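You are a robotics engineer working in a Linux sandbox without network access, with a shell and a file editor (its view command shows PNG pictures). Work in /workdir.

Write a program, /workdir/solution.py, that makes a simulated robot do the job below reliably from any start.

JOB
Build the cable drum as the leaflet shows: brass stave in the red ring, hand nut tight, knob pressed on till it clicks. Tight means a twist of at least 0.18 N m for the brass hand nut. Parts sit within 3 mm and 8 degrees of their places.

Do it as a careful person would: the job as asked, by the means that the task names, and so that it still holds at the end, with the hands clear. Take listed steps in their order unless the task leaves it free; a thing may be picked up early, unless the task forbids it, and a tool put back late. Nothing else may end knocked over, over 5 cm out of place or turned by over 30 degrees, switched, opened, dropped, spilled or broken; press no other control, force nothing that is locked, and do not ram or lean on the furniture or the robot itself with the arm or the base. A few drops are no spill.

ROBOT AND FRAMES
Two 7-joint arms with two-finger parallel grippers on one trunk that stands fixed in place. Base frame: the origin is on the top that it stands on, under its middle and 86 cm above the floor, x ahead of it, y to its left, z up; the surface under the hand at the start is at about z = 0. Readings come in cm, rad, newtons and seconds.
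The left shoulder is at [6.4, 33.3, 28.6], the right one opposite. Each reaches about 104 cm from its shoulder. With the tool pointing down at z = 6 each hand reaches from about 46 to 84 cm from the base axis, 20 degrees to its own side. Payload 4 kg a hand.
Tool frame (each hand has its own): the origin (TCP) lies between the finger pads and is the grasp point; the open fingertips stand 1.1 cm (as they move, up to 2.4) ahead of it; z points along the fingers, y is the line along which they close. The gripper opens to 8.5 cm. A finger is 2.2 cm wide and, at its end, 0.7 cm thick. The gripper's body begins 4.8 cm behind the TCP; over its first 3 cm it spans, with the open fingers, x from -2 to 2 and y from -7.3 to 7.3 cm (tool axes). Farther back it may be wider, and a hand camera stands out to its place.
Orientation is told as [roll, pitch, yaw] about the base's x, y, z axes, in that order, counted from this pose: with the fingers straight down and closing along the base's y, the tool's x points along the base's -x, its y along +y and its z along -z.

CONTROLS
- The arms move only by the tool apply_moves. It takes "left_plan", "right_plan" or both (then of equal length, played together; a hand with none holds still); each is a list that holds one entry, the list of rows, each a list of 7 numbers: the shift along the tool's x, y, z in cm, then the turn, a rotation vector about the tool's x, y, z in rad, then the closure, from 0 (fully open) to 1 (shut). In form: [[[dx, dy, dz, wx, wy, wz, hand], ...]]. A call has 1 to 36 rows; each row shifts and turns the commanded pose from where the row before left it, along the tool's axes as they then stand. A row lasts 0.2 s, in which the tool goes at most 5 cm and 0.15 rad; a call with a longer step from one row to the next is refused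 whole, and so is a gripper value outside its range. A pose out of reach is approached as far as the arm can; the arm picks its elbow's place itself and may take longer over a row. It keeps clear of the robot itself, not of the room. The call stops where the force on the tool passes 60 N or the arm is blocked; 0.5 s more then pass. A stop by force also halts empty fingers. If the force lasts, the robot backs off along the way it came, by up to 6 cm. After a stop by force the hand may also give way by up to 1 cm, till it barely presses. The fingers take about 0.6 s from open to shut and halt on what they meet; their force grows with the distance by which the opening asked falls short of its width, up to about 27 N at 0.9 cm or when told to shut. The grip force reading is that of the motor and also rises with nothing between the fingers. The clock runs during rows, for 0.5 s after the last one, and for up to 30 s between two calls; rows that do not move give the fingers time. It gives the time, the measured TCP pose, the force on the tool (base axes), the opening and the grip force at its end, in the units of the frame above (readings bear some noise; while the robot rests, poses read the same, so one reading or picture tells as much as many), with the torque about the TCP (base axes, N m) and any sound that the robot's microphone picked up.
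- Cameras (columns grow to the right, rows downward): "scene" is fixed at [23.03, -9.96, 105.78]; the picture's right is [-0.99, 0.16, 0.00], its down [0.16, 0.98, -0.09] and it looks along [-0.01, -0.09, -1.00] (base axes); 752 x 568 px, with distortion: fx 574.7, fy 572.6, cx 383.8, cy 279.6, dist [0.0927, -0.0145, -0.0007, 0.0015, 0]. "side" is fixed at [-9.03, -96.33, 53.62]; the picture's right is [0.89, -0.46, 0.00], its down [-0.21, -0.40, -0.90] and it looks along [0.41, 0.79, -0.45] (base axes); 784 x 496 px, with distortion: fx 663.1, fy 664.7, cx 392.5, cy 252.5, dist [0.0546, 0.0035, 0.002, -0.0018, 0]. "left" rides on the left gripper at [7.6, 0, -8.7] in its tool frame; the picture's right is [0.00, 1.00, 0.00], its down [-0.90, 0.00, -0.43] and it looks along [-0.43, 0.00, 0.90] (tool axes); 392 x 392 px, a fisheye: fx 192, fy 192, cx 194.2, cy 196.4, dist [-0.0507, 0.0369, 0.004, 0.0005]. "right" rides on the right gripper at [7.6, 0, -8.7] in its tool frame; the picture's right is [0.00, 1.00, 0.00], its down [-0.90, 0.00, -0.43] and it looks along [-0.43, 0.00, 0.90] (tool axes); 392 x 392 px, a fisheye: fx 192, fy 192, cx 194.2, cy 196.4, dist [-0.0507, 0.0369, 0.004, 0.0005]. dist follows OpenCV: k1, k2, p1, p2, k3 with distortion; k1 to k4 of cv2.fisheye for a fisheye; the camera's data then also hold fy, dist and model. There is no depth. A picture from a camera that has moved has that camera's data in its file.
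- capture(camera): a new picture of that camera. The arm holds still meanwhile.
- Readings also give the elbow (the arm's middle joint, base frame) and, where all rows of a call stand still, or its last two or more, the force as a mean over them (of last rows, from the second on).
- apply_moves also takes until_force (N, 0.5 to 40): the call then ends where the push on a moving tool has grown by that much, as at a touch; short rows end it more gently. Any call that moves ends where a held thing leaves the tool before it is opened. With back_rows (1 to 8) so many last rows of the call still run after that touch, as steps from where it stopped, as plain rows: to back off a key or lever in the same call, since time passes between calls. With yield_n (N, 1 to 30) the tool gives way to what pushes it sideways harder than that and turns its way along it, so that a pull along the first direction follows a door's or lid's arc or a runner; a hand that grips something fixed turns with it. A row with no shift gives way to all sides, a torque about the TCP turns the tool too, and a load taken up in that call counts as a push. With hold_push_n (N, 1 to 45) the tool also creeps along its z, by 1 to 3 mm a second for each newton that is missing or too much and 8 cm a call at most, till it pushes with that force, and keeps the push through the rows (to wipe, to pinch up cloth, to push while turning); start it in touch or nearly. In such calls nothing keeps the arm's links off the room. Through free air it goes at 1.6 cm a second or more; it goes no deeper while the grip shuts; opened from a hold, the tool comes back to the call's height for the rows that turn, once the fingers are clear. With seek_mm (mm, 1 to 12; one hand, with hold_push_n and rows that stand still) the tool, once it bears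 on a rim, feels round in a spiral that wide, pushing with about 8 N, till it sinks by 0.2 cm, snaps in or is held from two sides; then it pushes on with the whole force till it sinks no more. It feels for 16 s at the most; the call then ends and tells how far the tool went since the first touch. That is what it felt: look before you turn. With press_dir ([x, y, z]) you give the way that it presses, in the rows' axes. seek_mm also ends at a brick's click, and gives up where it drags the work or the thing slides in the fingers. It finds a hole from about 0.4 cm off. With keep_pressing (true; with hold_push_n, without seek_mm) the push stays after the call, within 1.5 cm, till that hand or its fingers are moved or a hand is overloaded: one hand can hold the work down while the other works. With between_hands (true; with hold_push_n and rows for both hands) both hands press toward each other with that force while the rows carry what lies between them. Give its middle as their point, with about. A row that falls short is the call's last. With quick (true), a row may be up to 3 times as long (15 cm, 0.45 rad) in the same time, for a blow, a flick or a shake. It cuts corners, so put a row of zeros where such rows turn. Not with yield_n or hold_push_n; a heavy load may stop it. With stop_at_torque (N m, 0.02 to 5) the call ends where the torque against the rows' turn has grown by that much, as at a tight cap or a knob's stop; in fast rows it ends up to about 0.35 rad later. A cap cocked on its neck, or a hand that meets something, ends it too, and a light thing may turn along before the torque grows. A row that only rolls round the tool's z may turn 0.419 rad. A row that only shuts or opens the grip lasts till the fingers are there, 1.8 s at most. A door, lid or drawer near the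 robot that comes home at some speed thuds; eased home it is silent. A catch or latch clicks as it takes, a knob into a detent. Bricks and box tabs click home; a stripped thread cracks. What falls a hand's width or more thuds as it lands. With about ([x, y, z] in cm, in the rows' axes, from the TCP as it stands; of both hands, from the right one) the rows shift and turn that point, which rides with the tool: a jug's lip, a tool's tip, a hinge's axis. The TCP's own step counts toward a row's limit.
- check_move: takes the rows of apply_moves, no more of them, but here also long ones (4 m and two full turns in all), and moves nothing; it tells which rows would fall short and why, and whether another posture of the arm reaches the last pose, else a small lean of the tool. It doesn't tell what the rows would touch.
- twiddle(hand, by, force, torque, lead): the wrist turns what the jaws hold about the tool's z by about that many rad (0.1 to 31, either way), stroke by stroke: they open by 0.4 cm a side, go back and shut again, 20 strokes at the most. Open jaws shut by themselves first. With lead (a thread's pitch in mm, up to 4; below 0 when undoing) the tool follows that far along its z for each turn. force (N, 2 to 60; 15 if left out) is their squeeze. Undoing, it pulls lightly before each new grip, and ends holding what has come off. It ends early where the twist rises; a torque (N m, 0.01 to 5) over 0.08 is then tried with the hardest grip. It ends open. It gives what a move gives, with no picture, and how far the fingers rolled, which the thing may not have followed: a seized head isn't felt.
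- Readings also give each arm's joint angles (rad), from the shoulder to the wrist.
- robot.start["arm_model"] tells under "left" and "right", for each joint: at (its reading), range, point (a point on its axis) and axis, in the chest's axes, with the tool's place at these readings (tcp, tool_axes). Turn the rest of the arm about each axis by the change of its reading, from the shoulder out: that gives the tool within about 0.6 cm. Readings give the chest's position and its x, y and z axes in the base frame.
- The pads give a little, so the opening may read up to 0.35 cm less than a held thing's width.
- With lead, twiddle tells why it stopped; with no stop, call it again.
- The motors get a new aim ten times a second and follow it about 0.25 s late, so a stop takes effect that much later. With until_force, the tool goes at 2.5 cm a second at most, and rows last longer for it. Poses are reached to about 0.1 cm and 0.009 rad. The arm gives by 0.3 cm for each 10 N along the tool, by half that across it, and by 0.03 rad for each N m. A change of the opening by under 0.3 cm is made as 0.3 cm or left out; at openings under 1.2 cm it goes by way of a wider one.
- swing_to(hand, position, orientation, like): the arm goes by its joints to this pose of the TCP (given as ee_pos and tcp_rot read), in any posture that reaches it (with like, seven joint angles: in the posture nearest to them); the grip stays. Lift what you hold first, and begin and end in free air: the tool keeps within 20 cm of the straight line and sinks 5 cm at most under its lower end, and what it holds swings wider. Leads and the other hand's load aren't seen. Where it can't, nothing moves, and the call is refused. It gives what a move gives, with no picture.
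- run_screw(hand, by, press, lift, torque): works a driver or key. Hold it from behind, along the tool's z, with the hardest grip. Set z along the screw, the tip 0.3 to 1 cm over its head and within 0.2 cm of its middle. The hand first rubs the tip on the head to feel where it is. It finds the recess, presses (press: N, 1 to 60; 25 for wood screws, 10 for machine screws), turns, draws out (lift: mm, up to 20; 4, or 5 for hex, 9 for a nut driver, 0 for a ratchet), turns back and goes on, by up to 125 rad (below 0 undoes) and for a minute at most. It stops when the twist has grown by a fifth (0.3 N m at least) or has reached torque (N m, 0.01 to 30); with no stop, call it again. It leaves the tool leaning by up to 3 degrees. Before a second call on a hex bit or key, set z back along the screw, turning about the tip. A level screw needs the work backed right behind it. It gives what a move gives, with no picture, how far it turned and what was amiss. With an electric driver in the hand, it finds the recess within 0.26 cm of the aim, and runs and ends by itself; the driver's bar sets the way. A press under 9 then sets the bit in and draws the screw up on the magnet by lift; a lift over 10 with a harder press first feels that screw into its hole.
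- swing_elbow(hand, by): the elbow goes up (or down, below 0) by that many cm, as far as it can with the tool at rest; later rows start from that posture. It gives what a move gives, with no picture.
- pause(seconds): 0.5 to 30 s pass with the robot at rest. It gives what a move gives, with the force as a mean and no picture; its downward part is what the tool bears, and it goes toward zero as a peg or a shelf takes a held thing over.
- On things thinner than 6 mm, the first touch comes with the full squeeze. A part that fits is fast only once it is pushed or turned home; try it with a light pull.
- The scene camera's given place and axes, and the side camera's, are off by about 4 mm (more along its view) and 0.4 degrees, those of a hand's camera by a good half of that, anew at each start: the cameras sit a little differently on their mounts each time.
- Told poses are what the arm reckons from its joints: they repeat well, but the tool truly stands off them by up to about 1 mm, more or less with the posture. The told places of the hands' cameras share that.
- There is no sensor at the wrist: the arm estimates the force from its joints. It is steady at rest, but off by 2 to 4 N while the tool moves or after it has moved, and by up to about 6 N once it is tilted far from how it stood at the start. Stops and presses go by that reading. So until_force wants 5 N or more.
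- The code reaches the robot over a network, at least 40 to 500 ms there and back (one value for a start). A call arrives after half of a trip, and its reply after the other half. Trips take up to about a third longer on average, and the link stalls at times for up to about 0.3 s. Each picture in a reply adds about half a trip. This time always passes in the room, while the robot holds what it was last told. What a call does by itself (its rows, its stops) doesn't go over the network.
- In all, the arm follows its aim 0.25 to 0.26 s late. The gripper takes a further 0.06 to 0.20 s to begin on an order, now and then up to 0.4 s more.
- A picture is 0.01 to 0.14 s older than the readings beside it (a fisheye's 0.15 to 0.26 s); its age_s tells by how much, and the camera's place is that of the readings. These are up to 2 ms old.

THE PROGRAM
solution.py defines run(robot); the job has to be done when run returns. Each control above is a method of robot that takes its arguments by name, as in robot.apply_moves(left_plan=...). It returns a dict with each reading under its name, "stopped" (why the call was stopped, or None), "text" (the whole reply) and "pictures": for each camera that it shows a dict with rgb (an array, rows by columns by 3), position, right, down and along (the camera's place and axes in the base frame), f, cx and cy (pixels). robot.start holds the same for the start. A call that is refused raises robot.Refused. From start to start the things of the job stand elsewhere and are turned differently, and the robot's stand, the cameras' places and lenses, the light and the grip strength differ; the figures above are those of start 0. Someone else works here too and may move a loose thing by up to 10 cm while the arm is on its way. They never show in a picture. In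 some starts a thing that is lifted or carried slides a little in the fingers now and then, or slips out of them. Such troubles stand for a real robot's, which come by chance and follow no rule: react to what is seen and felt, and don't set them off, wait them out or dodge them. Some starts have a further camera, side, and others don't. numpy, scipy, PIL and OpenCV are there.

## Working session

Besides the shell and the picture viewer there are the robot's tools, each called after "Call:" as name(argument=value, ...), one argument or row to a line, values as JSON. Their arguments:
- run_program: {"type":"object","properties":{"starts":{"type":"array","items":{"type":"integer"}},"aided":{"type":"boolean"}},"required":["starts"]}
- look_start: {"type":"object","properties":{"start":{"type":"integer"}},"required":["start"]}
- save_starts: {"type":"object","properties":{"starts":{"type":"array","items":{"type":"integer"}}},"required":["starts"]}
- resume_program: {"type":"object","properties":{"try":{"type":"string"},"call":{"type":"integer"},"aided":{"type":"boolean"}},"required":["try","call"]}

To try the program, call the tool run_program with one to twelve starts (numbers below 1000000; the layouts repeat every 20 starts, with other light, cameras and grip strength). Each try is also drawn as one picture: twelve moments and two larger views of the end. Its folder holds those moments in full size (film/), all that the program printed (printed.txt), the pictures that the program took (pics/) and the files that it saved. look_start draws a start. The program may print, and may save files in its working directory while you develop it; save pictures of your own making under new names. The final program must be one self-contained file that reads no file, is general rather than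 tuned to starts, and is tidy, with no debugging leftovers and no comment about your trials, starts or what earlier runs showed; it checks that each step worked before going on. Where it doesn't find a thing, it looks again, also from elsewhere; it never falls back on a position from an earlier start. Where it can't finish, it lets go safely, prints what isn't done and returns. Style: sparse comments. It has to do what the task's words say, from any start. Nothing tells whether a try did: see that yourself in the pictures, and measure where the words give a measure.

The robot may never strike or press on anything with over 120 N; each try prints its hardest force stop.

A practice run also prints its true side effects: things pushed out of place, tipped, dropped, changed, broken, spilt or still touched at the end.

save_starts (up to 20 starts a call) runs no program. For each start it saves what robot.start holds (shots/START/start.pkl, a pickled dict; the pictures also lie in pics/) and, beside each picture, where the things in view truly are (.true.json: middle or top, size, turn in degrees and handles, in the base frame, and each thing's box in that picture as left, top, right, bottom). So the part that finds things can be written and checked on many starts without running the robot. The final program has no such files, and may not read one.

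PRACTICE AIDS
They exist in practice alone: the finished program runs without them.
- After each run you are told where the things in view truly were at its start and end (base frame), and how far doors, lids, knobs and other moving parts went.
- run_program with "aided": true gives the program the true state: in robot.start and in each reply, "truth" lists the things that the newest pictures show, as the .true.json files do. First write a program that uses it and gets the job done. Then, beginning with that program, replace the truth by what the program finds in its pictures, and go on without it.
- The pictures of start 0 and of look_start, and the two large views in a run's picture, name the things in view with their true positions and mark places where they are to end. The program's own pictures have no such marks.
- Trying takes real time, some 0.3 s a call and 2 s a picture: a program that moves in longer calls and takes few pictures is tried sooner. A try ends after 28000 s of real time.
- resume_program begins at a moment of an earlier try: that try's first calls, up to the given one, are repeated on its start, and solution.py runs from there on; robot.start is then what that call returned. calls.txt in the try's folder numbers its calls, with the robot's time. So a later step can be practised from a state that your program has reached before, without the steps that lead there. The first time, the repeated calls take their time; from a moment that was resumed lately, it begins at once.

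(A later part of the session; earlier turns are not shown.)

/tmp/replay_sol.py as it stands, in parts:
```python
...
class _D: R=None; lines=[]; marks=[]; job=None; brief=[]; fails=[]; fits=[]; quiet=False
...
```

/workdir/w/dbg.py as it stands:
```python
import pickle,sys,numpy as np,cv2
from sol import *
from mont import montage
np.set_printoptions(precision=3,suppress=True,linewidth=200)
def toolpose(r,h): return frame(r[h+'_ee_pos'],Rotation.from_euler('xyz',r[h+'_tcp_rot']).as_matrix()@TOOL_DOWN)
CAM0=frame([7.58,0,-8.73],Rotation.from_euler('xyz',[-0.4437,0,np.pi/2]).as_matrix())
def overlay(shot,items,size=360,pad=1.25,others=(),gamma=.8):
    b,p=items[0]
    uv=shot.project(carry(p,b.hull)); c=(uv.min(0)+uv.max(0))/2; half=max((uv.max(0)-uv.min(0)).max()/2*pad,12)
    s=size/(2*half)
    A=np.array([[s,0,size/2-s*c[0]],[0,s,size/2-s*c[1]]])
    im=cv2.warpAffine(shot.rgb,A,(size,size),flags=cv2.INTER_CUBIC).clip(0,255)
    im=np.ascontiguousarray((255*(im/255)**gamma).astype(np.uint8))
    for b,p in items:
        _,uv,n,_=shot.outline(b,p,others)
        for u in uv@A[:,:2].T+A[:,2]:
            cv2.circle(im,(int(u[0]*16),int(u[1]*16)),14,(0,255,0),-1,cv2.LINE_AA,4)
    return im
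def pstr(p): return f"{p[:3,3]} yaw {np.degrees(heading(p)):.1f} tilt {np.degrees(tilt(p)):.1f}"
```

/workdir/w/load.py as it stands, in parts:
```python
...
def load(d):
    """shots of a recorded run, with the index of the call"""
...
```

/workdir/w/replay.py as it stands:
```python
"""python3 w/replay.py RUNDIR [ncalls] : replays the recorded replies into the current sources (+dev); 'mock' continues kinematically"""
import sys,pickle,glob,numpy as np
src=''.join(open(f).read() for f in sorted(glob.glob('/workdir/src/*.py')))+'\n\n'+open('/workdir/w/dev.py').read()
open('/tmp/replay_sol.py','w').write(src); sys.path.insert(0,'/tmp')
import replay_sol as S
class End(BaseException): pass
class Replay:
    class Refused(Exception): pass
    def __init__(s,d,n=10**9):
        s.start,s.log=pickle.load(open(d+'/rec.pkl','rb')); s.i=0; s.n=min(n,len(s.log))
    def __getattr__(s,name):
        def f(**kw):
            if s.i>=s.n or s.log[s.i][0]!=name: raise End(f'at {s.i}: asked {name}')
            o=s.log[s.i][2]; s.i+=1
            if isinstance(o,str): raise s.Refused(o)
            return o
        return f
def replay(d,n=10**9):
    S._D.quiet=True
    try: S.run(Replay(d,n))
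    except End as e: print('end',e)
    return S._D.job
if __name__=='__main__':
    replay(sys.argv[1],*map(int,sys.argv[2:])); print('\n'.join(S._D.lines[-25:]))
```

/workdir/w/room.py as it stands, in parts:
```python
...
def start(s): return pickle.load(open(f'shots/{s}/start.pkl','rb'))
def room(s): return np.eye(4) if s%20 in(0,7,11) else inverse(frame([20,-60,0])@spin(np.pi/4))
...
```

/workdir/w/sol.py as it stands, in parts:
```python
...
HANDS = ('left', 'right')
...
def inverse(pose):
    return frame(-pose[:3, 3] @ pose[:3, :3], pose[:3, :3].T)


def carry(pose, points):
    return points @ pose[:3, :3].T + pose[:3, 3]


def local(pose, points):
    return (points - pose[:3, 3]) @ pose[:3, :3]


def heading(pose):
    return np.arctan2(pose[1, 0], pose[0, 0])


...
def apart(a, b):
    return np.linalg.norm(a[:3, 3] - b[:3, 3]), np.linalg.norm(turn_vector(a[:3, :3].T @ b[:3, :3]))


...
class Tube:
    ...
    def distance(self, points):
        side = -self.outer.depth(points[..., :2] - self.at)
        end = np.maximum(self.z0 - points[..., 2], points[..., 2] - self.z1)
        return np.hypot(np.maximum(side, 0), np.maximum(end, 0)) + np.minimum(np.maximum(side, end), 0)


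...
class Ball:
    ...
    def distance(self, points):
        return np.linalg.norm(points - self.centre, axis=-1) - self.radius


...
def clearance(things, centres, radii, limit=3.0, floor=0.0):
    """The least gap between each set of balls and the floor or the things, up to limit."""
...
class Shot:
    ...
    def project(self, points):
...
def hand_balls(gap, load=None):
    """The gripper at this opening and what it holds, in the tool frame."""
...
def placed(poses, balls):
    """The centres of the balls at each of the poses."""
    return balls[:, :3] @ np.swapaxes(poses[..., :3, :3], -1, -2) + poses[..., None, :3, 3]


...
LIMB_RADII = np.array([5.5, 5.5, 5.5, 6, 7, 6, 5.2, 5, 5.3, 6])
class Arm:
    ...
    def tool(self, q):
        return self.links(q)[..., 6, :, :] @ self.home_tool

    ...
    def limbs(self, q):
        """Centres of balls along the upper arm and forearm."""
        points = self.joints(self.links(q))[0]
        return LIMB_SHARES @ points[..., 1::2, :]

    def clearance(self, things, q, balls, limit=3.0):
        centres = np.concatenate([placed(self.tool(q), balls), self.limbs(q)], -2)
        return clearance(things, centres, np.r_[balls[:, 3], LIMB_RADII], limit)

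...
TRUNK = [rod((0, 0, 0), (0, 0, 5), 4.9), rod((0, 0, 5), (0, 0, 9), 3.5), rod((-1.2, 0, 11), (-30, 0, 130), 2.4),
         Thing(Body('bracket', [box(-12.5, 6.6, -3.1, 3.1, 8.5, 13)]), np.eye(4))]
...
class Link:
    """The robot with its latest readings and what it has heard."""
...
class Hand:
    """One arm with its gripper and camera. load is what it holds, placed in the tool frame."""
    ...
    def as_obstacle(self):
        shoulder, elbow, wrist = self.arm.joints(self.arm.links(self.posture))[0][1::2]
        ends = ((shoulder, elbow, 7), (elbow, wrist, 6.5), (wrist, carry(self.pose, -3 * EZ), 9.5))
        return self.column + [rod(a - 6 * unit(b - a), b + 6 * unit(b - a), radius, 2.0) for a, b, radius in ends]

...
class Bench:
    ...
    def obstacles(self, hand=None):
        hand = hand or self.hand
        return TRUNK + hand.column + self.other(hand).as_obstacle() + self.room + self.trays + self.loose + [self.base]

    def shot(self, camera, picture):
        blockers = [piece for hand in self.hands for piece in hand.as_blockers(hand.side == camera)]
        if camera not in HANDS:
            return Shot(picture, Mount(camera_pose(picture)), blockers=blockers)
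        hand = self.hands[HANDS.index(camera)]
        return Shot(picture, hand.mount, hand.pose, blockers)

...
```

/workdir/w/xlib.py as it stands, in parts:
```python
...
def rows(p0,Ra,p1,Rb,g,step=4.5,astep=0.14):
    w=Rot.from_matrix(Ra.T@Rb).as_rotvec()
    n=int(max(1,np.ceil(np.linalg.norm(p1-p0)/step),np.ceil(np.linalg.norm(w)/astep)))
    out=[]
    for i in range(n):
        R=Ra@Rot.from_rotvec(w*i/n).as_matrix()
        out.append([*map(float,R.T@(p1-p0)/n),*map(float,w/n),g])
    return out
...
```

```bash
cd /workdir && export OMP_NUM_THREADS=1 && python3 - <<'E'
import pickle,numpy as np
np.set_printoptions(precision=2,suppress=True,linewidth=200)
st,log=pickle.load(open('/workdir/runs/023_start83/rec.pkl','rb'))
for i in range(279,312):
    n,k,o=log[i]
    if isinstance(o,str): print(i+1,n,'REFUSED',np.array(k['like']),np.array(k['position'])); continue
    if n in('swing_to','apply_moves'):
        print(i+1,n,k.get('hand') or [x for x in k if 'plan' in x],'t',o['time'],'R q',np.array(o['right_joint angles']),'elb',o['right_elbow'],'tcp',o['right_ee_pos'],'like',np.array(k.get('like',[])),o['stopped'] and o['stopped'][:60])
print(log[305][2]['text'][:900]); print(log[305][2]['left_joint angles'],log[305][2]['left_elbow'],log[305][2]['left_ee_pos'])
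E
sed -n '/KEEP_OUT/,$p' src/20_parts.py; ls runs/023_start83/film runs/023_start83/pics | tr '\n' ' ' | cut -c1-600
```

```text
281 swing_to left t 561.3 R q [ 2.12 -0.22 -0.52  2.09 -0.02  1.28  2.3 ] elb [11.4, -40.61, 69.61] tcp [-11.87, -24.06, 28.55] like [ 0.11 -0.37  0.51  2.21  0.    0.71 -2.5 ] None
282 apply_moves ['right_plan'] t 564.8 R q [ 1.85 -0.14 -0.01  1.77  0.19  1.47  2.86] elb [8.12, -38.4, 70.3] tcp [4.07, -5.46, 38.1] like [] None
283 swing_to right t 569.0 R q [ 0.99  0.89  0.04  0.97 -0.03  1.28  2.18] elb [24.3, -5.81, 55.0] tcp [40.98, 19.18, 15.0] like [ 0.98  0.89  0.01  0.97 -0.01  1.28  2.17] None
286 swing_to right t 577.3 R q [ 1.04  0.73  0.01  1.3  -0.01  1.11  0.02] elb [20.79, -9.1, 59.9] tcp [34.71, 15.53, 15.02] like [ 1.04  0.73  0.01  1.29 -0.01  1.11  0.02] None
289 swing_to right t 585.7 R q [ 1.11  0.89  0.05  0.98 -0.04  1.28 -2.12] elb [20.89, -4.0, 55.11] tcp [34.77, 22.76, 15.02] like [ 1.1   0.89  0.01  0.98 -0.01  1.28 -2.13] None
292 apply_moves ['right_plan'] t 599.9 R q [ 1.11  0.89  0.05  0.98 -0.04  1.28 -2.12] elb [20.89, -4.0, 55.11] tcp [34.75, 22.75, 15.02] like [] None
293 swing_to right t 611.5 R q [ 1.11  0.93 -0.07  1.06 -0.16  1.72  1.59] elb [21.28, -3.1, 53.89] tcp [19.43, 11.46, 15.85] like [ 1.11  0.92 -0.07  1.06 -0.16  1.71  1.59] None
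294 swing_to right t 615.7 R q [ 1.06  1.   -0.18  1.14 -0.14  1.74  2.75] elb [23.68, -2.39, 51.31] tcp [16.16, 7.6, 13.02] like [ 1.1   1.   -0.1   1.14 -0.18  1.75  2.79] None
297 apply_moves ['right_plan'] t 621.8 R q [ 1.09  1.   -0.18  1.46 -0.16  1.42  2.79] elb [22.9, -1.89, 51.39] tcp [11.08, 2.42, 5.59] like [] None
300 apply_moves ['right_plan'] t 624.7 R q [ 1.09  1.01 -0.19  1.53 -0.16  1.34  2.79] elb [22.9, -1.7, 50.98] tcp [9.96, 1.06, 3.77] like [] None
301 apply_moves ['right_plan'] t 625.9 R q [ 1.09  1.04 -0.19  1.53 -0.15  1.31  2.79] elb [23.31, -1.19, 50.1] tcp [9.93, 1.03, 2.46] like [] None
302 apply_moves ['right_plan'] t 627.1 R q [ 1.09  1.03 -0.19  1.53 -0.15  1.31  2.79] elb [23.2, -1.21, 50.19] tcp [9.89, 1.02, 2.48] like [] None
303 apply_moves ['right_plan'] t 629.7 R q [ 1.06  1.   -0.19  1.13 -0.14  1.74  2.75] elb [23.88, -2.4, 51.31] tcp [16.35, 7.71, 13.03] like [] None
304 swing_to right t 636.0 R q [ 1.07  0.82 -0.17  1.3   0.11  1.69  2.03] elb [21.29, -6.4, 57.39] tcp [22.06, 1.84, 16.93] like [ 1.06  0.82 -0.18  1.3   0.11  1.69  2.03] None
305 swing_to REFUSED [ 1.22  0.58 -0.08  2.15  1.69  0.68 -2.54] [37.18  7.02 13.08]
306 swing_to right t 641.8 R q [ 0.88  0.86 -0.11  1.22 -0.18  1.56  2.  ] elb [26.7, -8.79, 55.99] tcp [26.29, 7.57, 14.78] like [1.22 0.41 0.39 1.62 0.15 0.27 0.34] stopped (right hand): the arm was blocked (upper arm on some
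308 swing_to right t 649.7 R q [ 1.23  0.17  0.4   1.62 -0.05  1.05  0.99] elb [9.1, -26.11, 70.01] tcp [36.07, 3.53, 33.92] like [ 1.28  0.18  0.46  1.62 -0.07  1.05  1.  ] None
309 swing_to right t 654.4 R q [ 1.59  0.58  0.54  2.27 -0.76 -0.32  0.03] elb [6.11, -9.61, 63.6] tcp [37.28, 6.72, 13.15] like [ 1.6   0.58  0.55  2.27 -0.74 -0.32  0.  ] None
310 apply_moves ['right_plan'] t 659.9 R q [ 1.4   0.88  0.27  2.27 -0.59 -0.64 -0.24] elb [12.1, -1.11, 55.41] tcp [37.31, 6.93, 2.5] like [] stopped in row 23 (right hand): the force on the tool change
311 apply_moves ['right_plan'] t 660.9 R q [ 1.4   0.88  0.27  2.27 -0.59 -0.64 -0.24] elb [12.11, -1.09, 55.31] tcp [37.31, 6.93, 2.49] like [] None
312 apply_moves ['right_plan'] t 663.2 R q [ 1.57  0.58  0.52  2.26 -0.76 -0.33  0.03] elb [6.5, -9.69, 63.6] tcp [37.39, 6.82, 13.01] like [] None
time: 641.8
left_ee_pos: [36.66, 45.55, 32.6]
left_tcp_rot: [0.194, -0.543, -0.274]
left_wrist_force: [-0.1, -0.7, -0.6]
left_torque: [0.27, -0.23, 0.07]
left_finger_gap: 4.32
left_grasp_force: 0.0
left_joint angles: [0.077, -0.363, 0.496, 2.206, -0.026, 0.714, -2.468]
left_elbow: [-8.58, 34.69, 67.99]
right_ee_pos: [26.29, 7.57, 14.78]
right_tcp_rot: [-0.372, 0.429, -0.293]
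right_wrist_force: [0.0, -1.0, -1.2]
right_torque: [-0.02, 0.19, -0.05]
right_finger_gap: 2.56
right_grasp_force: 30.7
right_joint angles: [0.88, 0.862, -0.113, 1.216, -0.18, 1.562, 2.002]
right_elbow: [26.7, -8.79, 55.99]
the right upper arm leant on something, up to 93 N
chest position: [0.0, -0.0, 28.57]
chest axes: [[1.0, 0.0, 0.0], [0.0, 1.0, 0.0], [0.0, 0.0, 1.0]]
hardest press of base, trunk or arm so far: 82 N
stops so far: 1
stopped (right hand): the arm was blocked (upper arm on something outside); the comm
[0.077, -0.363, 0.496, 2.206, -0.026, 0.714, -2.468] [-8.58, 34.69, 67.99] [36.66, 45.55, 32.6]
KEEP_OUT = [Body(name, [box(*span)]) for name, span in (
    ('wall', (18, 40, -90, 90, 0, 120)), ('drawers', (3.5, 20, -12, 43, 34, 80)),
    ('shelf', (-11, 20, -12, 90, 76, 90)), ('tins and cups', (1.5, 20, 21, 80, 8, 19)),
    ('their feet', (8, 20, 21, 80, 0, 8)))]


runs/023_start83/film: 00_0s.png 01_30s.png 02_100s.png 03_152s.png 04_199s.png 05_279s.png 06_354s.png 07_491s.png 08_636s.png 09_783s.png 10_1137s.png 11_1259s.png  runs/023_start83/pics: 000_left.json 000_left.png 000_right.json 000_right.png 000_scene.json 000_scene.png 000_side.json 000_side.png 007_left.json 007_left.png 010_left.json 010_left.png 015_left.json 015_left.png 019_left.json 019_left.png 023_left.json 023_left.png 026_left.json 026_left.png 030_left.json 030_left.png 033_left.json 033_left.png 037_left.json 037_left.png 041_left.json 041_left.png 046_left.json 046_left.png 0
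```

```bash
cd /workdir && export OMP_NUM_THREADS=1 && cat > w/s1.py <<'E'
import pickle,glob,numpy as np,collections,re,os
np.set_printoptions(precision=2,suppress=True,linewidth=200)
C=collections.Counter(); out={}
for f in sorted(glob.glob('/workdir/runs/*/rec.pkl')):
    st,log=pickle.load(open(f,'rb')); name=f.split('/')[-2]; last=None; rows=[]; prev=st
    for i,(n,k,o) in enumerate(log):
        if isinstance(o,str):
            print(name,i+1,n,'REFUSED',k.get('hand'),o[:60]); rows.append((i+1,k,{x:prev[x] for x in prev if x not in('pictures','truth','arm_model')},None)); continue
        if 'time' not in o or 'left_ee_pos' not in o: continue
        for line in o['text'].split('\n'):
            if ':' not in line or 'hardest' in line: C[re.sub(r'[-\d.]+','#',line)[:90]]+=1
            if 'leant' in line or ('hardest' in line and line!=last): print(name,i+1,n,line)
            if 'hardest' in line: last=line
        if n=='swing_to': rows.append((i+1,k,{x:prev[x] for x in prev if x not in('pictures','truth','arm_model')},{x:o[x] for x in o if x not in('pictures','truth')}))
        prev=o
    out[name]=({x:st[x] for x in st if x!='pictures'},rows)
pickle.dump(out,open('/workdir/w/swings.pkl','wb'))
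for k,v in C.most_common(25): print(v,k)
print(sum(len(v[1]) for v in out.values()),len(out))
E
timeout 550 python3 w/s1.py
```

```text
016_start80 768 swing_to REFUSED right it found no way there; nothing moved
016_start85 687 apply_moves stops so far: 1, the hardest at 62 N
016_start87 888 apply_moves stops so far: 1, the hardest at 62 N
023_start72 58 swing_to REFUSED left it found no way there; nothing moved
023_start83 305 swing_to REFUSED right it found no way there; nothing moved
023_start83 306 swing_to the right upper arm leant on something, up to 93 N
023_start83 306 swing_to hardest press of base, trunk or arm so far: 82 N
023_start83 308 swing_to the right upper arm leant on something, up to 23 N
243 hardest press of base, trunk or arm so far: # N
6 stops so far: #, the hardest at # N
2 the right upper arm leant on something, up to # N
1850 72
```

View /workdir/runs/023_start83/film/08_636s.png

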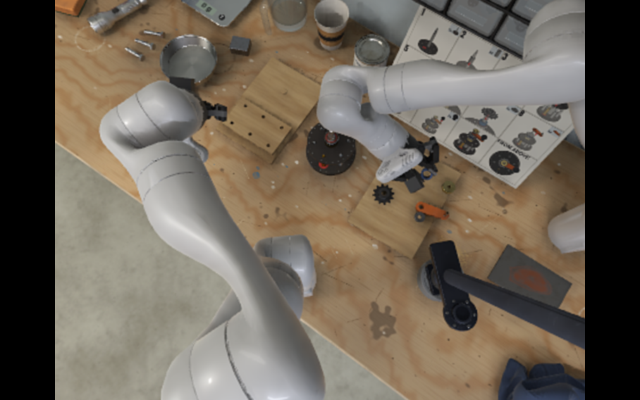

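```bash
cd /workdir && export OMP_NUM_THREADS=1 && cat > w/s2.py <<'E'
import pickle,numpy as np
from sol import *
np.set_printoptions(precision=2,suppress=True,linewidth=220)
D=pickle.load(open('/workdir/w/swings.pkl','rb')); F=[]
class Rb:
    def __init__(s,st): s.start=st
for name,(st,rows) in D.items():
    if 'arm_model' not in st: continue
    L=Link(Rb(st)); H={s:Hand(L,s) for s in HANDS}
    for c,k,prev,o in rows:
        L.readings=prev; h=H[k['hand']]; oth=H[HANDS[k['hand']=='left']]
        if 'like' not in k: continue
        a,b=h.posture,np.array(k['like']); q=np.linspace(a,b,60); T=h.arm.tool(q); tcp=T[:,:3,3]
        bow=np.linalg.norm(tcp-np.linspace(tcp[0],tcp[-1],len(q)),axis=1).max(); dip=min(tcp[0,2],tcp[-1,2])-tcp[:,2].min()
        balls=hand_balls(h.gap)
        tr=h.arm.clearance(TRUNK,q,balls,30).min()+0; 
        P=placed(T,balls); limbs=h.arm.limbs(q)
        f=lambda things,pts,r: min((t.distance(pts)-r).min() for t in things)
        tr=min(f(TRUNK,P,balls[:,3]),f(TRUNK,limbs,LIMB_RADII)); col=f(h.column,P,balls[:,3]); ot=min(f(oth.as_obstacle(),P,balls[:,3]),f(oth.as_obstacle(),limbs,LIMB_RADII))
        zmin=(P[...,2]-balls[:,3]).min(); 
        ang=np.arccos(np.clip(T[:,:3,2]@T[0,:3,2],-1,1)); lean=np.arccos(np.clip(-T[:,2,2],-1,1))
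        end=np.array(o[k['hand']+'_joint angles']) if o else b
        F.append(dict(name=name,c=c,hand=k['hand'],ref=o is None,dt=(o['time']-prev['time']) if o else 0,dq=np.abs(b-a).max(),bow=bow,dip=dip,tr=tr,col=col,ot=ot,zmin=zmin,lean=lean.max()-max(lean[0],lean[-1]),miss=np.abs(end-b).max(),grip=prev[k['hand']+'_grasp_force'],a=a,b=b,q6=np.abs(q[:,5]).max(),q4=q[:,3].max(),dist=np.linalg.norm(tcp[0]-tcp[-1])))
pickle.dump(F,open('/workdir/w/swf.pkl','wb'))
keys='dq bow dip tr col ot zmin lean miss grip dist dt'.split()
for k in keys: print(k,np.percentile([f[k] for f in F],[0,1,10,50,90,99,100]))
for f in F:
    if f['ref'] or f['miss']>.3: print(f['name'],f['c'],f['hand'],f['ref'],' '.join(f'{k} {f[k]:.2f}' for k in keys),'\n   ',f['a'],f['b'])
E
timeout 550 python3 w/s2.py
```

```text
dq [0.13 0.31 0.5  1.06 2.48 3.95 5.04]
bow [ 0.    0.06  0.24  1.56  4.68  9.23 13.99]
dip [0.   0.   0.   0.   1.19 2.42 3.71]
tr [ 0.8   2.21  5.98 25.3  31.6  35.79 37.81]
col [ 2.04  3.81  9.08 16.46 24.25 35.27 55.37]
ot [ 3.62  5.87 19.09 39.47 49.08 55.81 59.65]
zmin [ 5.72 10.21 10.61 12.56 17.49 30.34 39.2 ]
lean [0.   0.   0.   0.   0.   0.08 0.15]
miss [0.   0.   0.01 0.02 0.07 0.21 1.66]
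grip [ 0.    0.    0.    0.1  39.5  52.96 55.2 ]
dist [ 0.04  0.26  3.35 11.07 30.66 40.81 62.14]
dt [ 0.    1.65  2.5   4.4   9.1  24.1  39.  ]
007_start5 3 right False dq 0.77 bow 4.26 dip 0.00 tr 5.78 col 7.74 ot 40.05 zmin 19.48 lean 0.00 miss 0.40 grip 0.00 dist 30.26 dt 3.00 
    [ 1.44  0.05 -0.85  2.22 -0.22  1.04  2.38] [ 2.21  0.01 -0.44  1.91  0.    0.57  2.3 ]
008_start18 3 right False dq 0.85 bow 4.31 dip 0.00 tr 5.76 col 7.75 ot 39.92 zmin 19.30 lean 0.00 miss 0.33 grip 0.10 dist 30.30 dt 2.80 
    [ 1.36  0.06 -0.93  2.23 -0.22  1.03  2.38] [ 2.21  0.01 -0.44  1.91  0.    0.57  2.3 ]
010_start1 3 right False dq 0.84 bow 4.10 dip 0.00 tr 5.17 col 8.88 ot 38.03 zmin 19.91 lean 0.00 miss 0.38 grip 0.10 dist 28.95 dt 2.90 
    [ 1.37  0.08 -0.95  2.19 -0.21  1.05  2.33] [ 2.21  0.01 -0.44  1.91  0.    0.57  2.26]
016_start80 768 right True dq 1.34 bow 8.65 dip 3.71 tr 1.59 col 5.12 ot 9.21 zmin 8.43 lean 0.00 miss 0.00 grip 40.80 dist 22.47 dt 0.00 
    [ 0.61  0.22  0.09  2.15 -0.01  1.28 -2.78] [ 1.64  1.56  1.02  1.34  0.34  1.77 -2.07]
016_start95 3 right False dq 0.85 bow 4.13 dip 0.00 tr 4.93 col 8.97 ot 39.75 zmin 19.93 lean 0.00 miss 0.37 grip 0.10 dist 28.92 dt 2.90 
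    [ 1.36  0.09 -0.97  2.18 -0.19  1.05  2.31] [ 2.21  0.01 -0.44  1.91  0.    0.57  2.26]
016_start99 284 left False dq 0.67 bow 0.84 dip 0.00 tr 33.57 col 22.65 ot 50.36 zmin 7.81 lean 0.00 miss 0.52 grip 26.10 dist 5.96 dt 1.60 
    [-0.09  0.56  0.18  1.83 -0.14  0.76 -1.43] [-0.77  0.36 -0.38  2.13 -0.43  0.47 -1.3 ]
021_start13 3 right False dq 0.76 bow 4.35 dip 0.00 tr 5.95 col 7.42 ot 38.08 zmin 19.19 lean 0.00 miss 0.38 grip 0.10 dist 30.66 dt 3.00 
    [ 1.46  0.04 -0.82  2.24 -0.23  1.03  2.4 ] [ 2.21  0.01 -0.44  1.91  0.    0.57  2.31]
022_start13 3 right False dq 0.87 bow 4.35 dip 0.00 tr 5.97 col 7.46 ot 38.14 zmin 19.25 lean 0.00 miss 0.31 grip 0.10 dist 30.61 dt 3.10 
    [ 1.35  0.05 -0.94  2.23 -0.22  1.03  2.4 ] [ 2.21  0.01 -0.44  1.91  0.    0.57  2.31]
023_start72 58 left True dq 2.62 bow 5.94 dip 0.00 tr 17.52 col 17.47 ot 23.92 zmin 10.59 lean 0.00 miss 0.00 grip 36.90 dist 15.55 dt 0.00 
    [ 0.8   0.37 -0.15  2.36  1.61  0.51  0.15] [ 1.34  0.6   0.44  1.98  0.67  1.28 -2.47]
023_start83 305 right True dq 4.57 bow 11.26 dip 0.00 tr 13.54 col 25.52 ot 10.00 zmin 10.61 lean 0.06 miss 0.00 grip 31.20 dist 16.46 dt 0.00 
    [ 1.07  0.82 -0.17  1.3   0.11  1.69  2.03] [ 1.22  0.58 -0.08  2.15  1.69  0.68 -2.54]
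023_start83 306 right False dq 1.69 bow 8.58 dip 1.94 tr 13.54 col 28.53 ot 10.00 zmin 12.03 lean 0.00 miss 1.66 grip 31.20 dist 37.45 dt 5.80 
    [ 1.07  0.82 -0.17  1.3   0.11  1.69  2.03] [1.22 0.41 0.39 1.62 0.15 0.27 0.34]
```

```bash
cd /workdir && export OMP_NUM_THREADS=1 && cat > w/s3.py <<'E'
import sys; sys.path.insert(0,'w')
from replay import *
import time
d,call=sys.argv[1],int(sys.argv[2])
old=S.Hand.swing
def swing(h,posture,pose):
    n=len(S._D.R.log)+1; j=S._D.job
    if n>=call-1:
        q=np.linspace(h.posture,posture,40); P=S.placed(h.arm.tool(q),h.balls); L=h.arm.limbs(q)
        print(n,h.side,h.posture,posture,'load',h.load and h.load.body.name)
        for t in j.obstacles(h):
            a=(t.distance(P)-h.balls[:,3]).min(1); b=(t.distance(L)-S.LIMB_RADII).min(1)
            if min(a.min(),b.min())<7: print('   ',t.body.name,'hand %.1f at %d (ends %.1f %.1f)'%(a.min(),a.argmin(),a[0],a[-1]),'limbs %.1f at %d (ends %.1f %.1f)'%(b.min(),b.argmin(),b[0],b[-1]))
    return old(h,posture,pose)
S.Hand.swing=swing
j=replay(d,call+4)
print(j.hand.arm.low,j.hand.arm.high,j.leaflet[:3,3],np.degrees(S.heading(j.leaflet)))
if len(sys.argv)>3:
    q=np.array([0.88,0.862,-0.113,1.216,-0.18,1.562,2.002]); L=j.hands[1].arm.limbs(q); print(S.local(j.leaflet,L),[ (t.body.name,(t.distance(L)-S.LIMB_RADII).round(1)) for t in j.room])
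E
(timeout 570 python3 w/s3.py runs/023_start72 58 > /tmp/a.txt 2>&1 & timeout 570 python3 w/s3.py runs/023_start83 305 x > /tmp/b.txt 2>&1; wait); cat /tmp/a.txt /tmp/b.txt
```

```text
58 left [ 0.8   0.37 -0.15  2.36  1.61  0.51  0.15] [ 1.34  0.6   0.44  1.98  0.67  1.28 -2.47] load sleeve
    rod hand 17.5 at 0 (ends 17.5 19.4) limbs 3.3 at 39 (ends 4.8 3.3)
    drawers hand 5.7 at 26 (ends 13.2 8.1) limbs 5.7 at 39 (ends 17.4 5.7)
    tins and cups hand 4.2 at 0 (ends 4.2 11.4) limbs 24.6 at 21 (ends 26.0 25.9)
    drum shaft hand 2.3 at 33 (ends 9.1 3.1) limbs 25.8 at 1 (ends 25.8 30.9)
59 left [ 0.8   0.37 -0.15  2.36  1.61  0.51  0.15] [ 0.08  0.25 -0.46  2.1   0.47  1.09  1.23] load sleeve
    rod hand 14.6 at 39 (ends 17.5 14.6) limbs 4.8 at 0 (ends 4.8 5.4)
    tins and cups hand 4.2 at 0 (ends 4.2 18.3) limbs 24.2 at 17 (ends 26.0 28.3)
    drum shaft hand 2.2 at 20 (ends 9.1 4.8) limbs 25.4 at 11 (ends 25.8 28.2)
60 left [ 0.12  0.24 -0.41  2.1   0.46  1.08  1.24] [-1.01  0.58 -0.54  2.11 -0.74  1.13  2.49] load sleeve
    rod hand 11.0 at 16 (ends 14.6 17.5) limbs 3.5 at 39 (ends 5.4 3.5)
    drum shaft hand 2.1 at 37 (ends 4.8 3.1) limbs 24.1 at 17 (ends 28.2 30.9)
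end at 62: asked apply_moves
[-3.05 -2.2  -3.05  0.03 -3.05 -2.04 -3.05] [3.05 2.2  3.05 2.53 3.05 2.04 3.05] [34.71 -5.31  0.  ] -42.75019741662798
304 right [ 1.06  1.   -0.19  1.13 -0.14  1.74  2.75] [ 1.06  0.82 -0.18  1.3   0.11  1.69  2.03] load collar
    rod hand 28.5 at 39 (ends 33.4 28.5) limbs 2.5 at 19 (ends 2.6 2.6)
    rod hand 11.0 at 0 (ends 11.0 14.4) limbs 6.6 at 0 (ends 6.6 10.1)
    drawers hand 17.9 at 39 (ends 23.3 17.9) limbs 5.2 at 39 (ends 5.9 5.2)
305 right [ 1.07  0.82 -0.17  1.3   0.11  1.69  2.03] [ 1.22  0.58 -0.08  2.15  1.69  0.68 -2.54] load collar
    rod hand 25.5 at 39 (ends 28.5 25.5) limbs 2.6 at 0 (ends 2.6 3.4)
    leaflet hand 5.8 at 21 (ends 19.5 11.4) limbs 18.6 at 0 (ends 18.6 20.9)
    drawers hand 10.5 at 24 (ends 18.0 12.2) limbs 5.3 at 0 (ends 5.3 7.5)
    shelf hand 35.4 at 0 (ends 35.4 40.1) limbs 5.3 at 39 (ends 11.6 5.3)
    tins and cups hand 2.7 at 29 (ends 16.5 7.8) limbs 24.4 at 23 (ends 28.1 28.7)
    drum shaft hand 5.6 at 39 (ends 14.1 5.6) limbs 21.0 at 10 (ends 21.7 27.9)
306 right [ 1.07  0.82 -0.17  1.3   0.11  1.69  2.03] [1.22 0.41 0.39 1.62 0.15 0.27 0.34] load collar
    rod hand 28.5 at 0 (ends 28.5 39.9) limbs 2.6 at 0 (ends 2.6 4.5)
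    drawers hand 6.5 at 39 (ends 18.0 6.5) limbs 5.3 at 0 (ends 5.3 6.4)
    shelf hand 20.2 at 39 (ends 35.4 20.2) limbs 3.9 at 35 (ends 11.6 4.1)
    drum shaft hand 4.0 at 20 (ends 14.1 20.1) limbs 21.7 at 0 (ends 21.7 36.3)
308 right [ 0.88  0.86 -0.12  1.22 -0.18  1.56  2.  ] [ 1.28  0.18  0.46  1.62 -0.07  1.05  1.  ] load collar
    rod hand 32.7 at 39 (ends 35.3 32.7) limbs 2.5 at 0 (ends 2.5 5.6)
    drawers hand 5.4 at 39 (ends 11.8 5.4) limbs 2.2 at 0 (ends 2.2 5.2)
    shelf hand 12.4 at 39 (ends 34.3 12.4) limbs 3.7 at 23 (ends 13.0 3.9)
309 right [ 1.23  0.17  0.4   1.62 -0.05  1.05  0.99] [ 1.6   0.58  0.55  2.27 -0.74 -0.32  0.  ] load collar
    rod hand 23.1 at 39 (ends 32.7 23.1) limbs 3.4 at 39 (ends 5.6 3.4)
    drawers hand 5.5 at 0 (ends 5.5 10.5) limbs 5.0 at 0 (ends 5.0 12.7)
    shelf hand 12.4 at 0 (ends 12.4 39.6) limbs 3.9 at 0 (ends 3.9 8.3)
    drum shaft hand 4.4 at 29 (ends 21.7 5.7) limbs 29.1 at 35 (ends 47.9 29.3)
end at 309: asked apply_moves
[-3.05 -2.2  -3.05  0.03 -3.05 -2.04 -3.05] [3.05 2.2  3.05 2.53 3.05 2.04 3.05] [ 32.44 -11.14   0.  ] -45.24980258337209
[[ -3.81 -21.42  39.55]
 [ -4.28 -16.66  43.67]
 [ -4.75 -11.9   47.78]
 [ -5.22  -7.14  51.9 ]
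 [ -5.69  -2.38  56.02]
 [ -7.02   2.98  53.  ]
 [ -8.35   8.34  49.99]
 [ -9.68  13.69  46.98]
 [-11.01  19.05  43.96]
 [-12.34  24.41  40.95]] [('leaflet', array([16.5, 19.5, 22.8, 25.8, 28.5, 27.8, 27.2, 26.2, 25.1, 24.1])), ('wall', array([16.3, 16.8, 17.2, 17.2, 16.7, 19. , 21.1, 22.7, 23.7, 24.3])), ('drawers', array([5.9, 2.3, 2.7, 2.7, 2.2, 4.5, 6.6, 8.2, 9.2, 9.8])), ('shelf', array([32.1, 27.2, 22.7, 18.1, 13. , 17. , 20.8, 24. , 26.7, 29.1])), ('tins and cups', array([41.7, 39.7, 38.6, 37.8, 37.4, 33.4, 29.4, 25.1, 22.6, 19.9])), ('their feet', array([48.6, 47.7, 47.5, 47.5, 47.8, 44. , 40.3, 37.8, 35.4, 32.7]))]
```

```bash
cd /workdir && export OMP_NUM_THREADS=1 && cat > w/s4.py <<'E'
import pickle,numpy as np
from sol import *
np.set_printoptions(precision=2,suppress=True,linewidth=220)
D=pickle.load(open('/workdir/w/swings.pkl','rb'))
class Rb:
    def __init__(s,st): s.start=st
st,rows=D['023_start83']; L=Link(Rb(st)); h=Hand(L,'right')
c,k,prev,o=[r for r in rows if r[0]==306][0]
a=np.array(prev['right_joint angles']); b=np.array(k['like']); e=np.array(o['right_joint angles']); G=h.arm.tool(b)
print('goal',G[:3,3],G[:3,2],k['position'],k['orientation'])
for t in np.arange(0,14,1.):
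    q=a+t*(e-a); T=h.arm.tool(q); print(t,q,T[:3,3],np.round(apart(T,G),2))
for t in np.arange(0,1.01,.1): print(round(t,1),h.arm.tool(a+t*(b-a))[:3,3],h.arm.limbs(a+t*(b-a))[4])
F=pickle.load(open('/workdir/w/swf.pkl','rb'))
ex=np.array([f['dt']-f['dq']/.33 for f in F if not f['ref']]); print(np.percentile(ex,[0,1,5,25,50,75,90,95,99]))
print('small q6 goals',[(f['name'][:3],f['c'],round(f['b'][5],2),round(f['miss'],2),round(f['dt']-f['dq']/.33,1)) for f in F if abs(f['b'][5])<.3][:30])
print('wrist',[(f['name'][:3],f['c'],f['b'][4:].round(1).tolist(),round(f['dt']-f['dq']/.33,1)) for f in F if f['dq']>3.6][:30])
E
timeout 550 python3 w/s4.py; cat w/room.py
```

```text
goal [50.53 18.82 34.34] [ 0.6   0.49 -0.63] [50.528003280655675, 18.816898532216314, 34.34300821232694] [0.6804058804928586, 0.6205446668181049, -1.5114850099675508]
0.0 [ 1.07  0.82 -0.17  1.3   0.11  1.69  2.03] [22.06  1.81 16.94] [37.45  2.37]
1.0 [ 0.88  0.86 -0.11  1.22 -0.18  1.56  2.  ] [26.32  7.55 14.74] [33.13  1.95]
2.0 [ 0.69  0.91 -0.05  1.13 -0.47  1.43  1.97] [35.76 12.99 14.82] [25.16  1.51]
3.0 [ 0.51  0.95  0.01  1.04 -0.76  1.3   1.95] [49.99 14.78 17.05] [17.76  1.09]
4.0 [ 0.32  0.99  0.07  0.96 -1.05  1.17  1.92] [66.76 10.28 21.03] [22.67  0.71]
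5.0 [ 0.14  1.03  0.13  0.87 -1.34  1.04  1.89] [82.74 -1.55 26.16] [38.97  0.53]
6.0 [-0.05  1.08  0.19  0.79 -1.63  0.91  1.86] [ 94.57 -19.89  31.72] [58.69  0.7 ]
7.0 [-0.24  1.12  0.25  0.7  -1.92  0.78  1.83] [ 99.89 -42.47  36.95] [78.74  1.05]
8.0 [-0.42  1.16  0.31  0.61 -2.21  0.65  1.81] [ 97.79 -66.32  41.16] [97.61  1.44]
9.0 [-0.61  1.21  0.37  0.53 -2.5   0.51  1.78] [ 88.86 -88.6   43.85] [114.45   1.84]
10.0 [-0.79  1.25  0.43  0.44 -2.79  0.38  1.75] [  74.75 -107.26   44.76] [128.81   2.21]
11.0 [-0.98  1.29  0.49  0.36 -3.08  0.25  1.72] [  57.59 -121.26   43.91] [140.58   2.57]
12.0 [-1.17  1.34  0.55  0.27 -3.37  0.12  1.69] [  39.43 -130.48   41.56] [149.88   2.9 ]
13.0 [-1.35  1.38  0.61  0.18 -3.66 -0.01  1.67] [  21.89 -135.43   38.16] [156.93   3.09]
0.0 [22.06  1.81 16.94] [21.31 -6.43 57.39]
0.1 [24.37  3.85 15.68] [20.33 -7.23 58.59]
0.2 [27.05  6.02 15.06] [19.36 -8.08 59.74]
0.3 [29.99  8.26 15.11] [18.41 -9.01 60.84]
0.4 [33.1  10.47 15.88] [17.47 -9.99 61.89]
0.5 [36.3  12.57 17.36] [ 16.54 -11.04  62.88]
0.6 [39.49 14.49 19.55] [ 15.65 -12.15  63.83]
0.7 [42.58 16.15 22.41] [ 14.78 -13.31  64.71]
0.8 [45.5  17.47 25.87] [ 13.93 -14.53  65.54]
0.9 [48.17 18.37 29.88] [ 13.12 -15.8   66.31]
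1.0 [50.53 18.82 34.34] [ 12.34 -17.12  67.02]
[-0.44  0.12  0.32  0.63  0.86  1.24  1.76  3.24 21.59]
small q6 goals [('010', 75, np.float64(0.22), np.float64(0.01), np.float64(4.3)), ('010', 78, np.float64(0.27), np.float64(0.02), np.float64(0.8)), ('012', 197, np.float64(0.27), np.float64(0.02), np.float64(0.9)), ('016', 273, np.float64(0.04), np.float64(0.03), np.float64(1.0)), ('016', 320, np.float64(0.28), np.float64(0.06), np.float64(0.7)), ('016', 256, np.float64(0.02), np.float64(0.02), np.float64(0.6)), ('016', 335, np.float64(0.17), np.float64(0.02), np.float64(0.7)), ('016', 119, np.float64(0.23), np.float64(0.01), np.float64(0.8)), ('016', 343, np.float64(0.12), np.float64(0.01), np.float64(1.0)), ('021', 62, np.float64(0.28), np.float64(0.02), np.float64(0.4)), ('021', 68, np.float64(0.27), np.float64(0.02), np.float64(8.0)), ('021', 90, np.float64(0.26), np.float64(0.02), np.float64(9.1)), ('021', 108, np.float64(0.26), np.float64(0.01), np.float64(8.2)), ('022', 62, np.float64(0.28), np.float64(0.04), np.float64(0.5)), ('022', 68, np.float64(0.27), np.float64(0.01), np.float64(7.6)), ('022', 91, np.float64(0.22), np.float64(0.08), np.float64(10.0)), ('022', 116, np.float64(0.25), np.float64(0.09), np.float64(9.5)), ('023', 43, np.float64(0.19), np.float64(0.03), np.float64(0.6)), ('023', 228, np.float64(0.02), np.float64(0.01), np.float64(0.9)), ('023', 225, np.float64(-0.02), np.float64(0.11), np.float64(1.0)), ('023', 38, np.float64(0.25), np.float64(0.04), np.float64(2.1)), ('023', 306, np.float64(0.27), np.float64(1.66), np.float64(0.7))]
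wrist [('010', 85, [0.0, 0.9, -2.2], np.float64(0.6)), ('010', 229, [0.0, 0.7, 2.3], np.float64(1.1)), ('010', 170, [0.9, 0.9, 1.5], np.float64(0.5)), ('010', 164, [0.0, 0.8, 2.0], np.float64(1.3)), ('010', 246, [-0.0, 0.9, -2.2], np.float64(1.9)), ('010', 266, [0.0, 0.8, -2.4], np.float64(1.0)), ('010', 272, [0.0, 0.9, 1.6], np.float64(0.9)), ('010', 292, [0.0, 0.8, 2.0], np.float64(1.2)), ('010', 298, [-0.0, 0.9, -2.2], np.float64(1.1)), ('012', 175, [-0.0, 1.0, -2.1], np.float64(8.0)), ('014', 196, [0.0, 0.9, 2.6], np.float64(0.3)), ('014', 215, [0.0, 0.9, -2.0], np.float64(0.4)), ('014', 272, [0.0, 0.9, 2.4], np.float64(0.3)), ('016', 488, [0.0, 0.9, 1.3], np.float64(0.4)), ('016', 495, [0.0, 0.7, -2.4], np.float64(0.1)), ('016', 680, [0.1, 0.9, 1.8], np.float64(0.4)), ('016', 710, [0.1, 0.9, 1.8], np.float64(0.4)), ('016', 589, [0.0, 0.9, 1.3], np.float64(0.4)), ('016', 686, [0.0, 0.9, -1.2], np.float64(0.6)), ('016', 99, [0.0, 0.8, -1.9], np.float64(0.5)), ('019', 128, [0.0, 0.7, 1.3], np.float64(0.4)), ('019', 148, [0.0, 0.7, -2.0], np.float64(0.3)), ('019', 260, [0.0, 0.7, 2.1], np.float64(0.3)), ('021', 50, [0.0, 0.7, 2.0], np.float64(1.0)), ('021', 112, [-0.3, 1.4, 2.6], np.float64(0.5)), ('022', 124, [0.0, 0.7, 2.4], np.float64(0.8)), ('023', 527, [0.0, 0.7, -2.4], np.float64(0.4)), ('023', 349, [0.0, 0.8, -1.6], np.float64(0.5)), ('023', 418, [0.0, 0.9, -1.3], np.float64(0.5)), ('023', 503, [-0.0, 1.0, -1.2], np.float64(0.6))]
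from dbg import *
def start(s): return pickle.load(open(f'shots/{s}/start.pkl','rb'))
def room(s): return np.eye(4) if s%20 in(0,7,11) else inverse(frame([20,-60,0])@spin(np.pi/4))
def shot(s,c):
    st=start(s);p=st['pictures'][c]
    return Shot(p,Mount(inverse(room(s))@camera_pose(p)))
def ray(sh,uv):
    from scipy.optimize import least_squares
    f=lambda a: sh.project(carry(sh.pose,np.r_[a,1.]))-uv
    a=least_squares(f,[0,0]).x
    return sh.eye,unit(sh.pose[:3,:3]@np.r_[a,1])
def tri(obs):
    A=np.zeros((3,3));b=np.zeros(3);R=[ray(shot(s,c),np.array(uv,float)) for s,c,uv in obs]
    for o,d in R: M=np.eye(3)-np.outer(d,d);A+=M;b+=M@o
    p=np.linalg.solve(A,b); return p,[round(np.linalg.norm(np.cross(p-o,d)),2) for o,d in R]
def onz(s,c,uv,z=0):
    o,d=ray(shot(s,c),np.array(uv,float)); return o+d*(z-o[2])/d[2]
import json,glob
def truth(s):
    T={}
    for f in glob.glob(f'shots/{s%20}/pics/*.true.json'):
        for t in json.load(open(f))['things']: T[(t['name'],tuple(t['centre']))]=t
    return list(T.values())
def arms(st):
    chest=frame(st['chest position'],np.array(st['chest axes']).T)
    return {h:Arm(st['arm_model'][h],chest) for h in HANDS}
def blockers(A,r,cam):
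    out=[]
    for h in HANDS:
        T=toolpose(r,h); P=jaw_pieces(round(r[h+'_finger_gap'],1))+([] if cam==h else [WRIST])
        out+=[np.column_stack([placed(T,b),b[:,3]]) for b in P]
        if cam!=h:
            L=np.column_stack([A[h].limbs(np.array(r[h+'_joint angles'])),LIMB_RADII]); out+=[L[:5],L[4:]]
    return out
def start_shots(s):
    st=start(s);A=arms(st)
    return {c:Shot(p,Mount(camera_pose(p)),blockers=blockers(A,st,c)) for c,p in st['pictures'].items()}
```

```bash
cd /workdir && export OMP_NUM_THREADS=1 && cat > w/s5.py <<'E'
from room import *
import sol
R=pickle.load(open('w/found.pkl','rb'))
for s in range(20):
    L=inverse(room(s))@R[s]['leaflet']; print(s,L[:2,3].round(1),round(np.degrees(heading(L)),1),end=' | ')
def draw(s,c):
    sh=shot(s,c); im=np.ascontiguousarray(sh.rgb.copy()); L=inverse(room(s))@R[s]['leaflet']
    for span,col in (((3.5,20,-12,43,34,80),(255,0,0)),((-11,20,-12,90,76,90),(0,0,255))):
        P=np.array(list(itertools.product(span[:2],span[2:4],span[4:])),float)
        for a,b in itertools.combinations(P,2):
            if (a!=b).sum()==1:
                pts=carry(L,np.linspace(a,b,60)); z=local(sh.pose,pts); ok=(z[:,2]>5)&(np.hypot(z[:,0],z[:,1])<z[:,2]*1.0)
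                for u in sh.project(pts[ok]): cv2.circle(im,tuple(int(x) for x in u),1,col,-1)
    return cv2.resize(im,(760,570))
ims=[draw(s,c) for s,c in ((3,'scene'),(3,'side'),(0,'scene'),(0,'side')) if c in start(s)['pictures']]
while len(ims)<4: ims.append(ims[0]*0)
cv2.imwrite('pics/v.png',np.vstack([np.hstack(ims[:2]),np.hstack(ims[2:])])[...,::-1])
E
python3 w/s5.py
```

```text
0 [ 49.6 -38. ] -0.7 | 1 [ 48.2 -47.4] -1.6 | 2 [ 50.4 -38.4] 0.9 | 3 [ 50.6 -44.6] -0.5 | 4 [ 49.8 -41.1] 2.2 | 5 [ 48.4 -38.7] 0.2 | 6 [ 46.6 -39.9] 0.9 | 7 [ 49.5 -41.4] 2.8 | 8 [ 48.6 -40.2] 5.4 | 9 [ 49.8 -38.2] 1.1 | 10 [ 49.6 -40.8] -1.9 | 11 [ 48.4 -36.5] -0.4 | 12 [ 49.2 -36.4] -0.2 | 13 [ 49.8 -41. ] -3.0 | 14 [ 48.9 -39.1] 1.6 | 15 [ 47.9 -41.8] -1.6 | 16 [ 47.3 -41.3] 0.4 | 17 [ 48.8 -45.7] 2.2 | 18 [ 48.5 -40.5] 0.2 | 19 [ 48.3 -41.6] 0.4 | 
```

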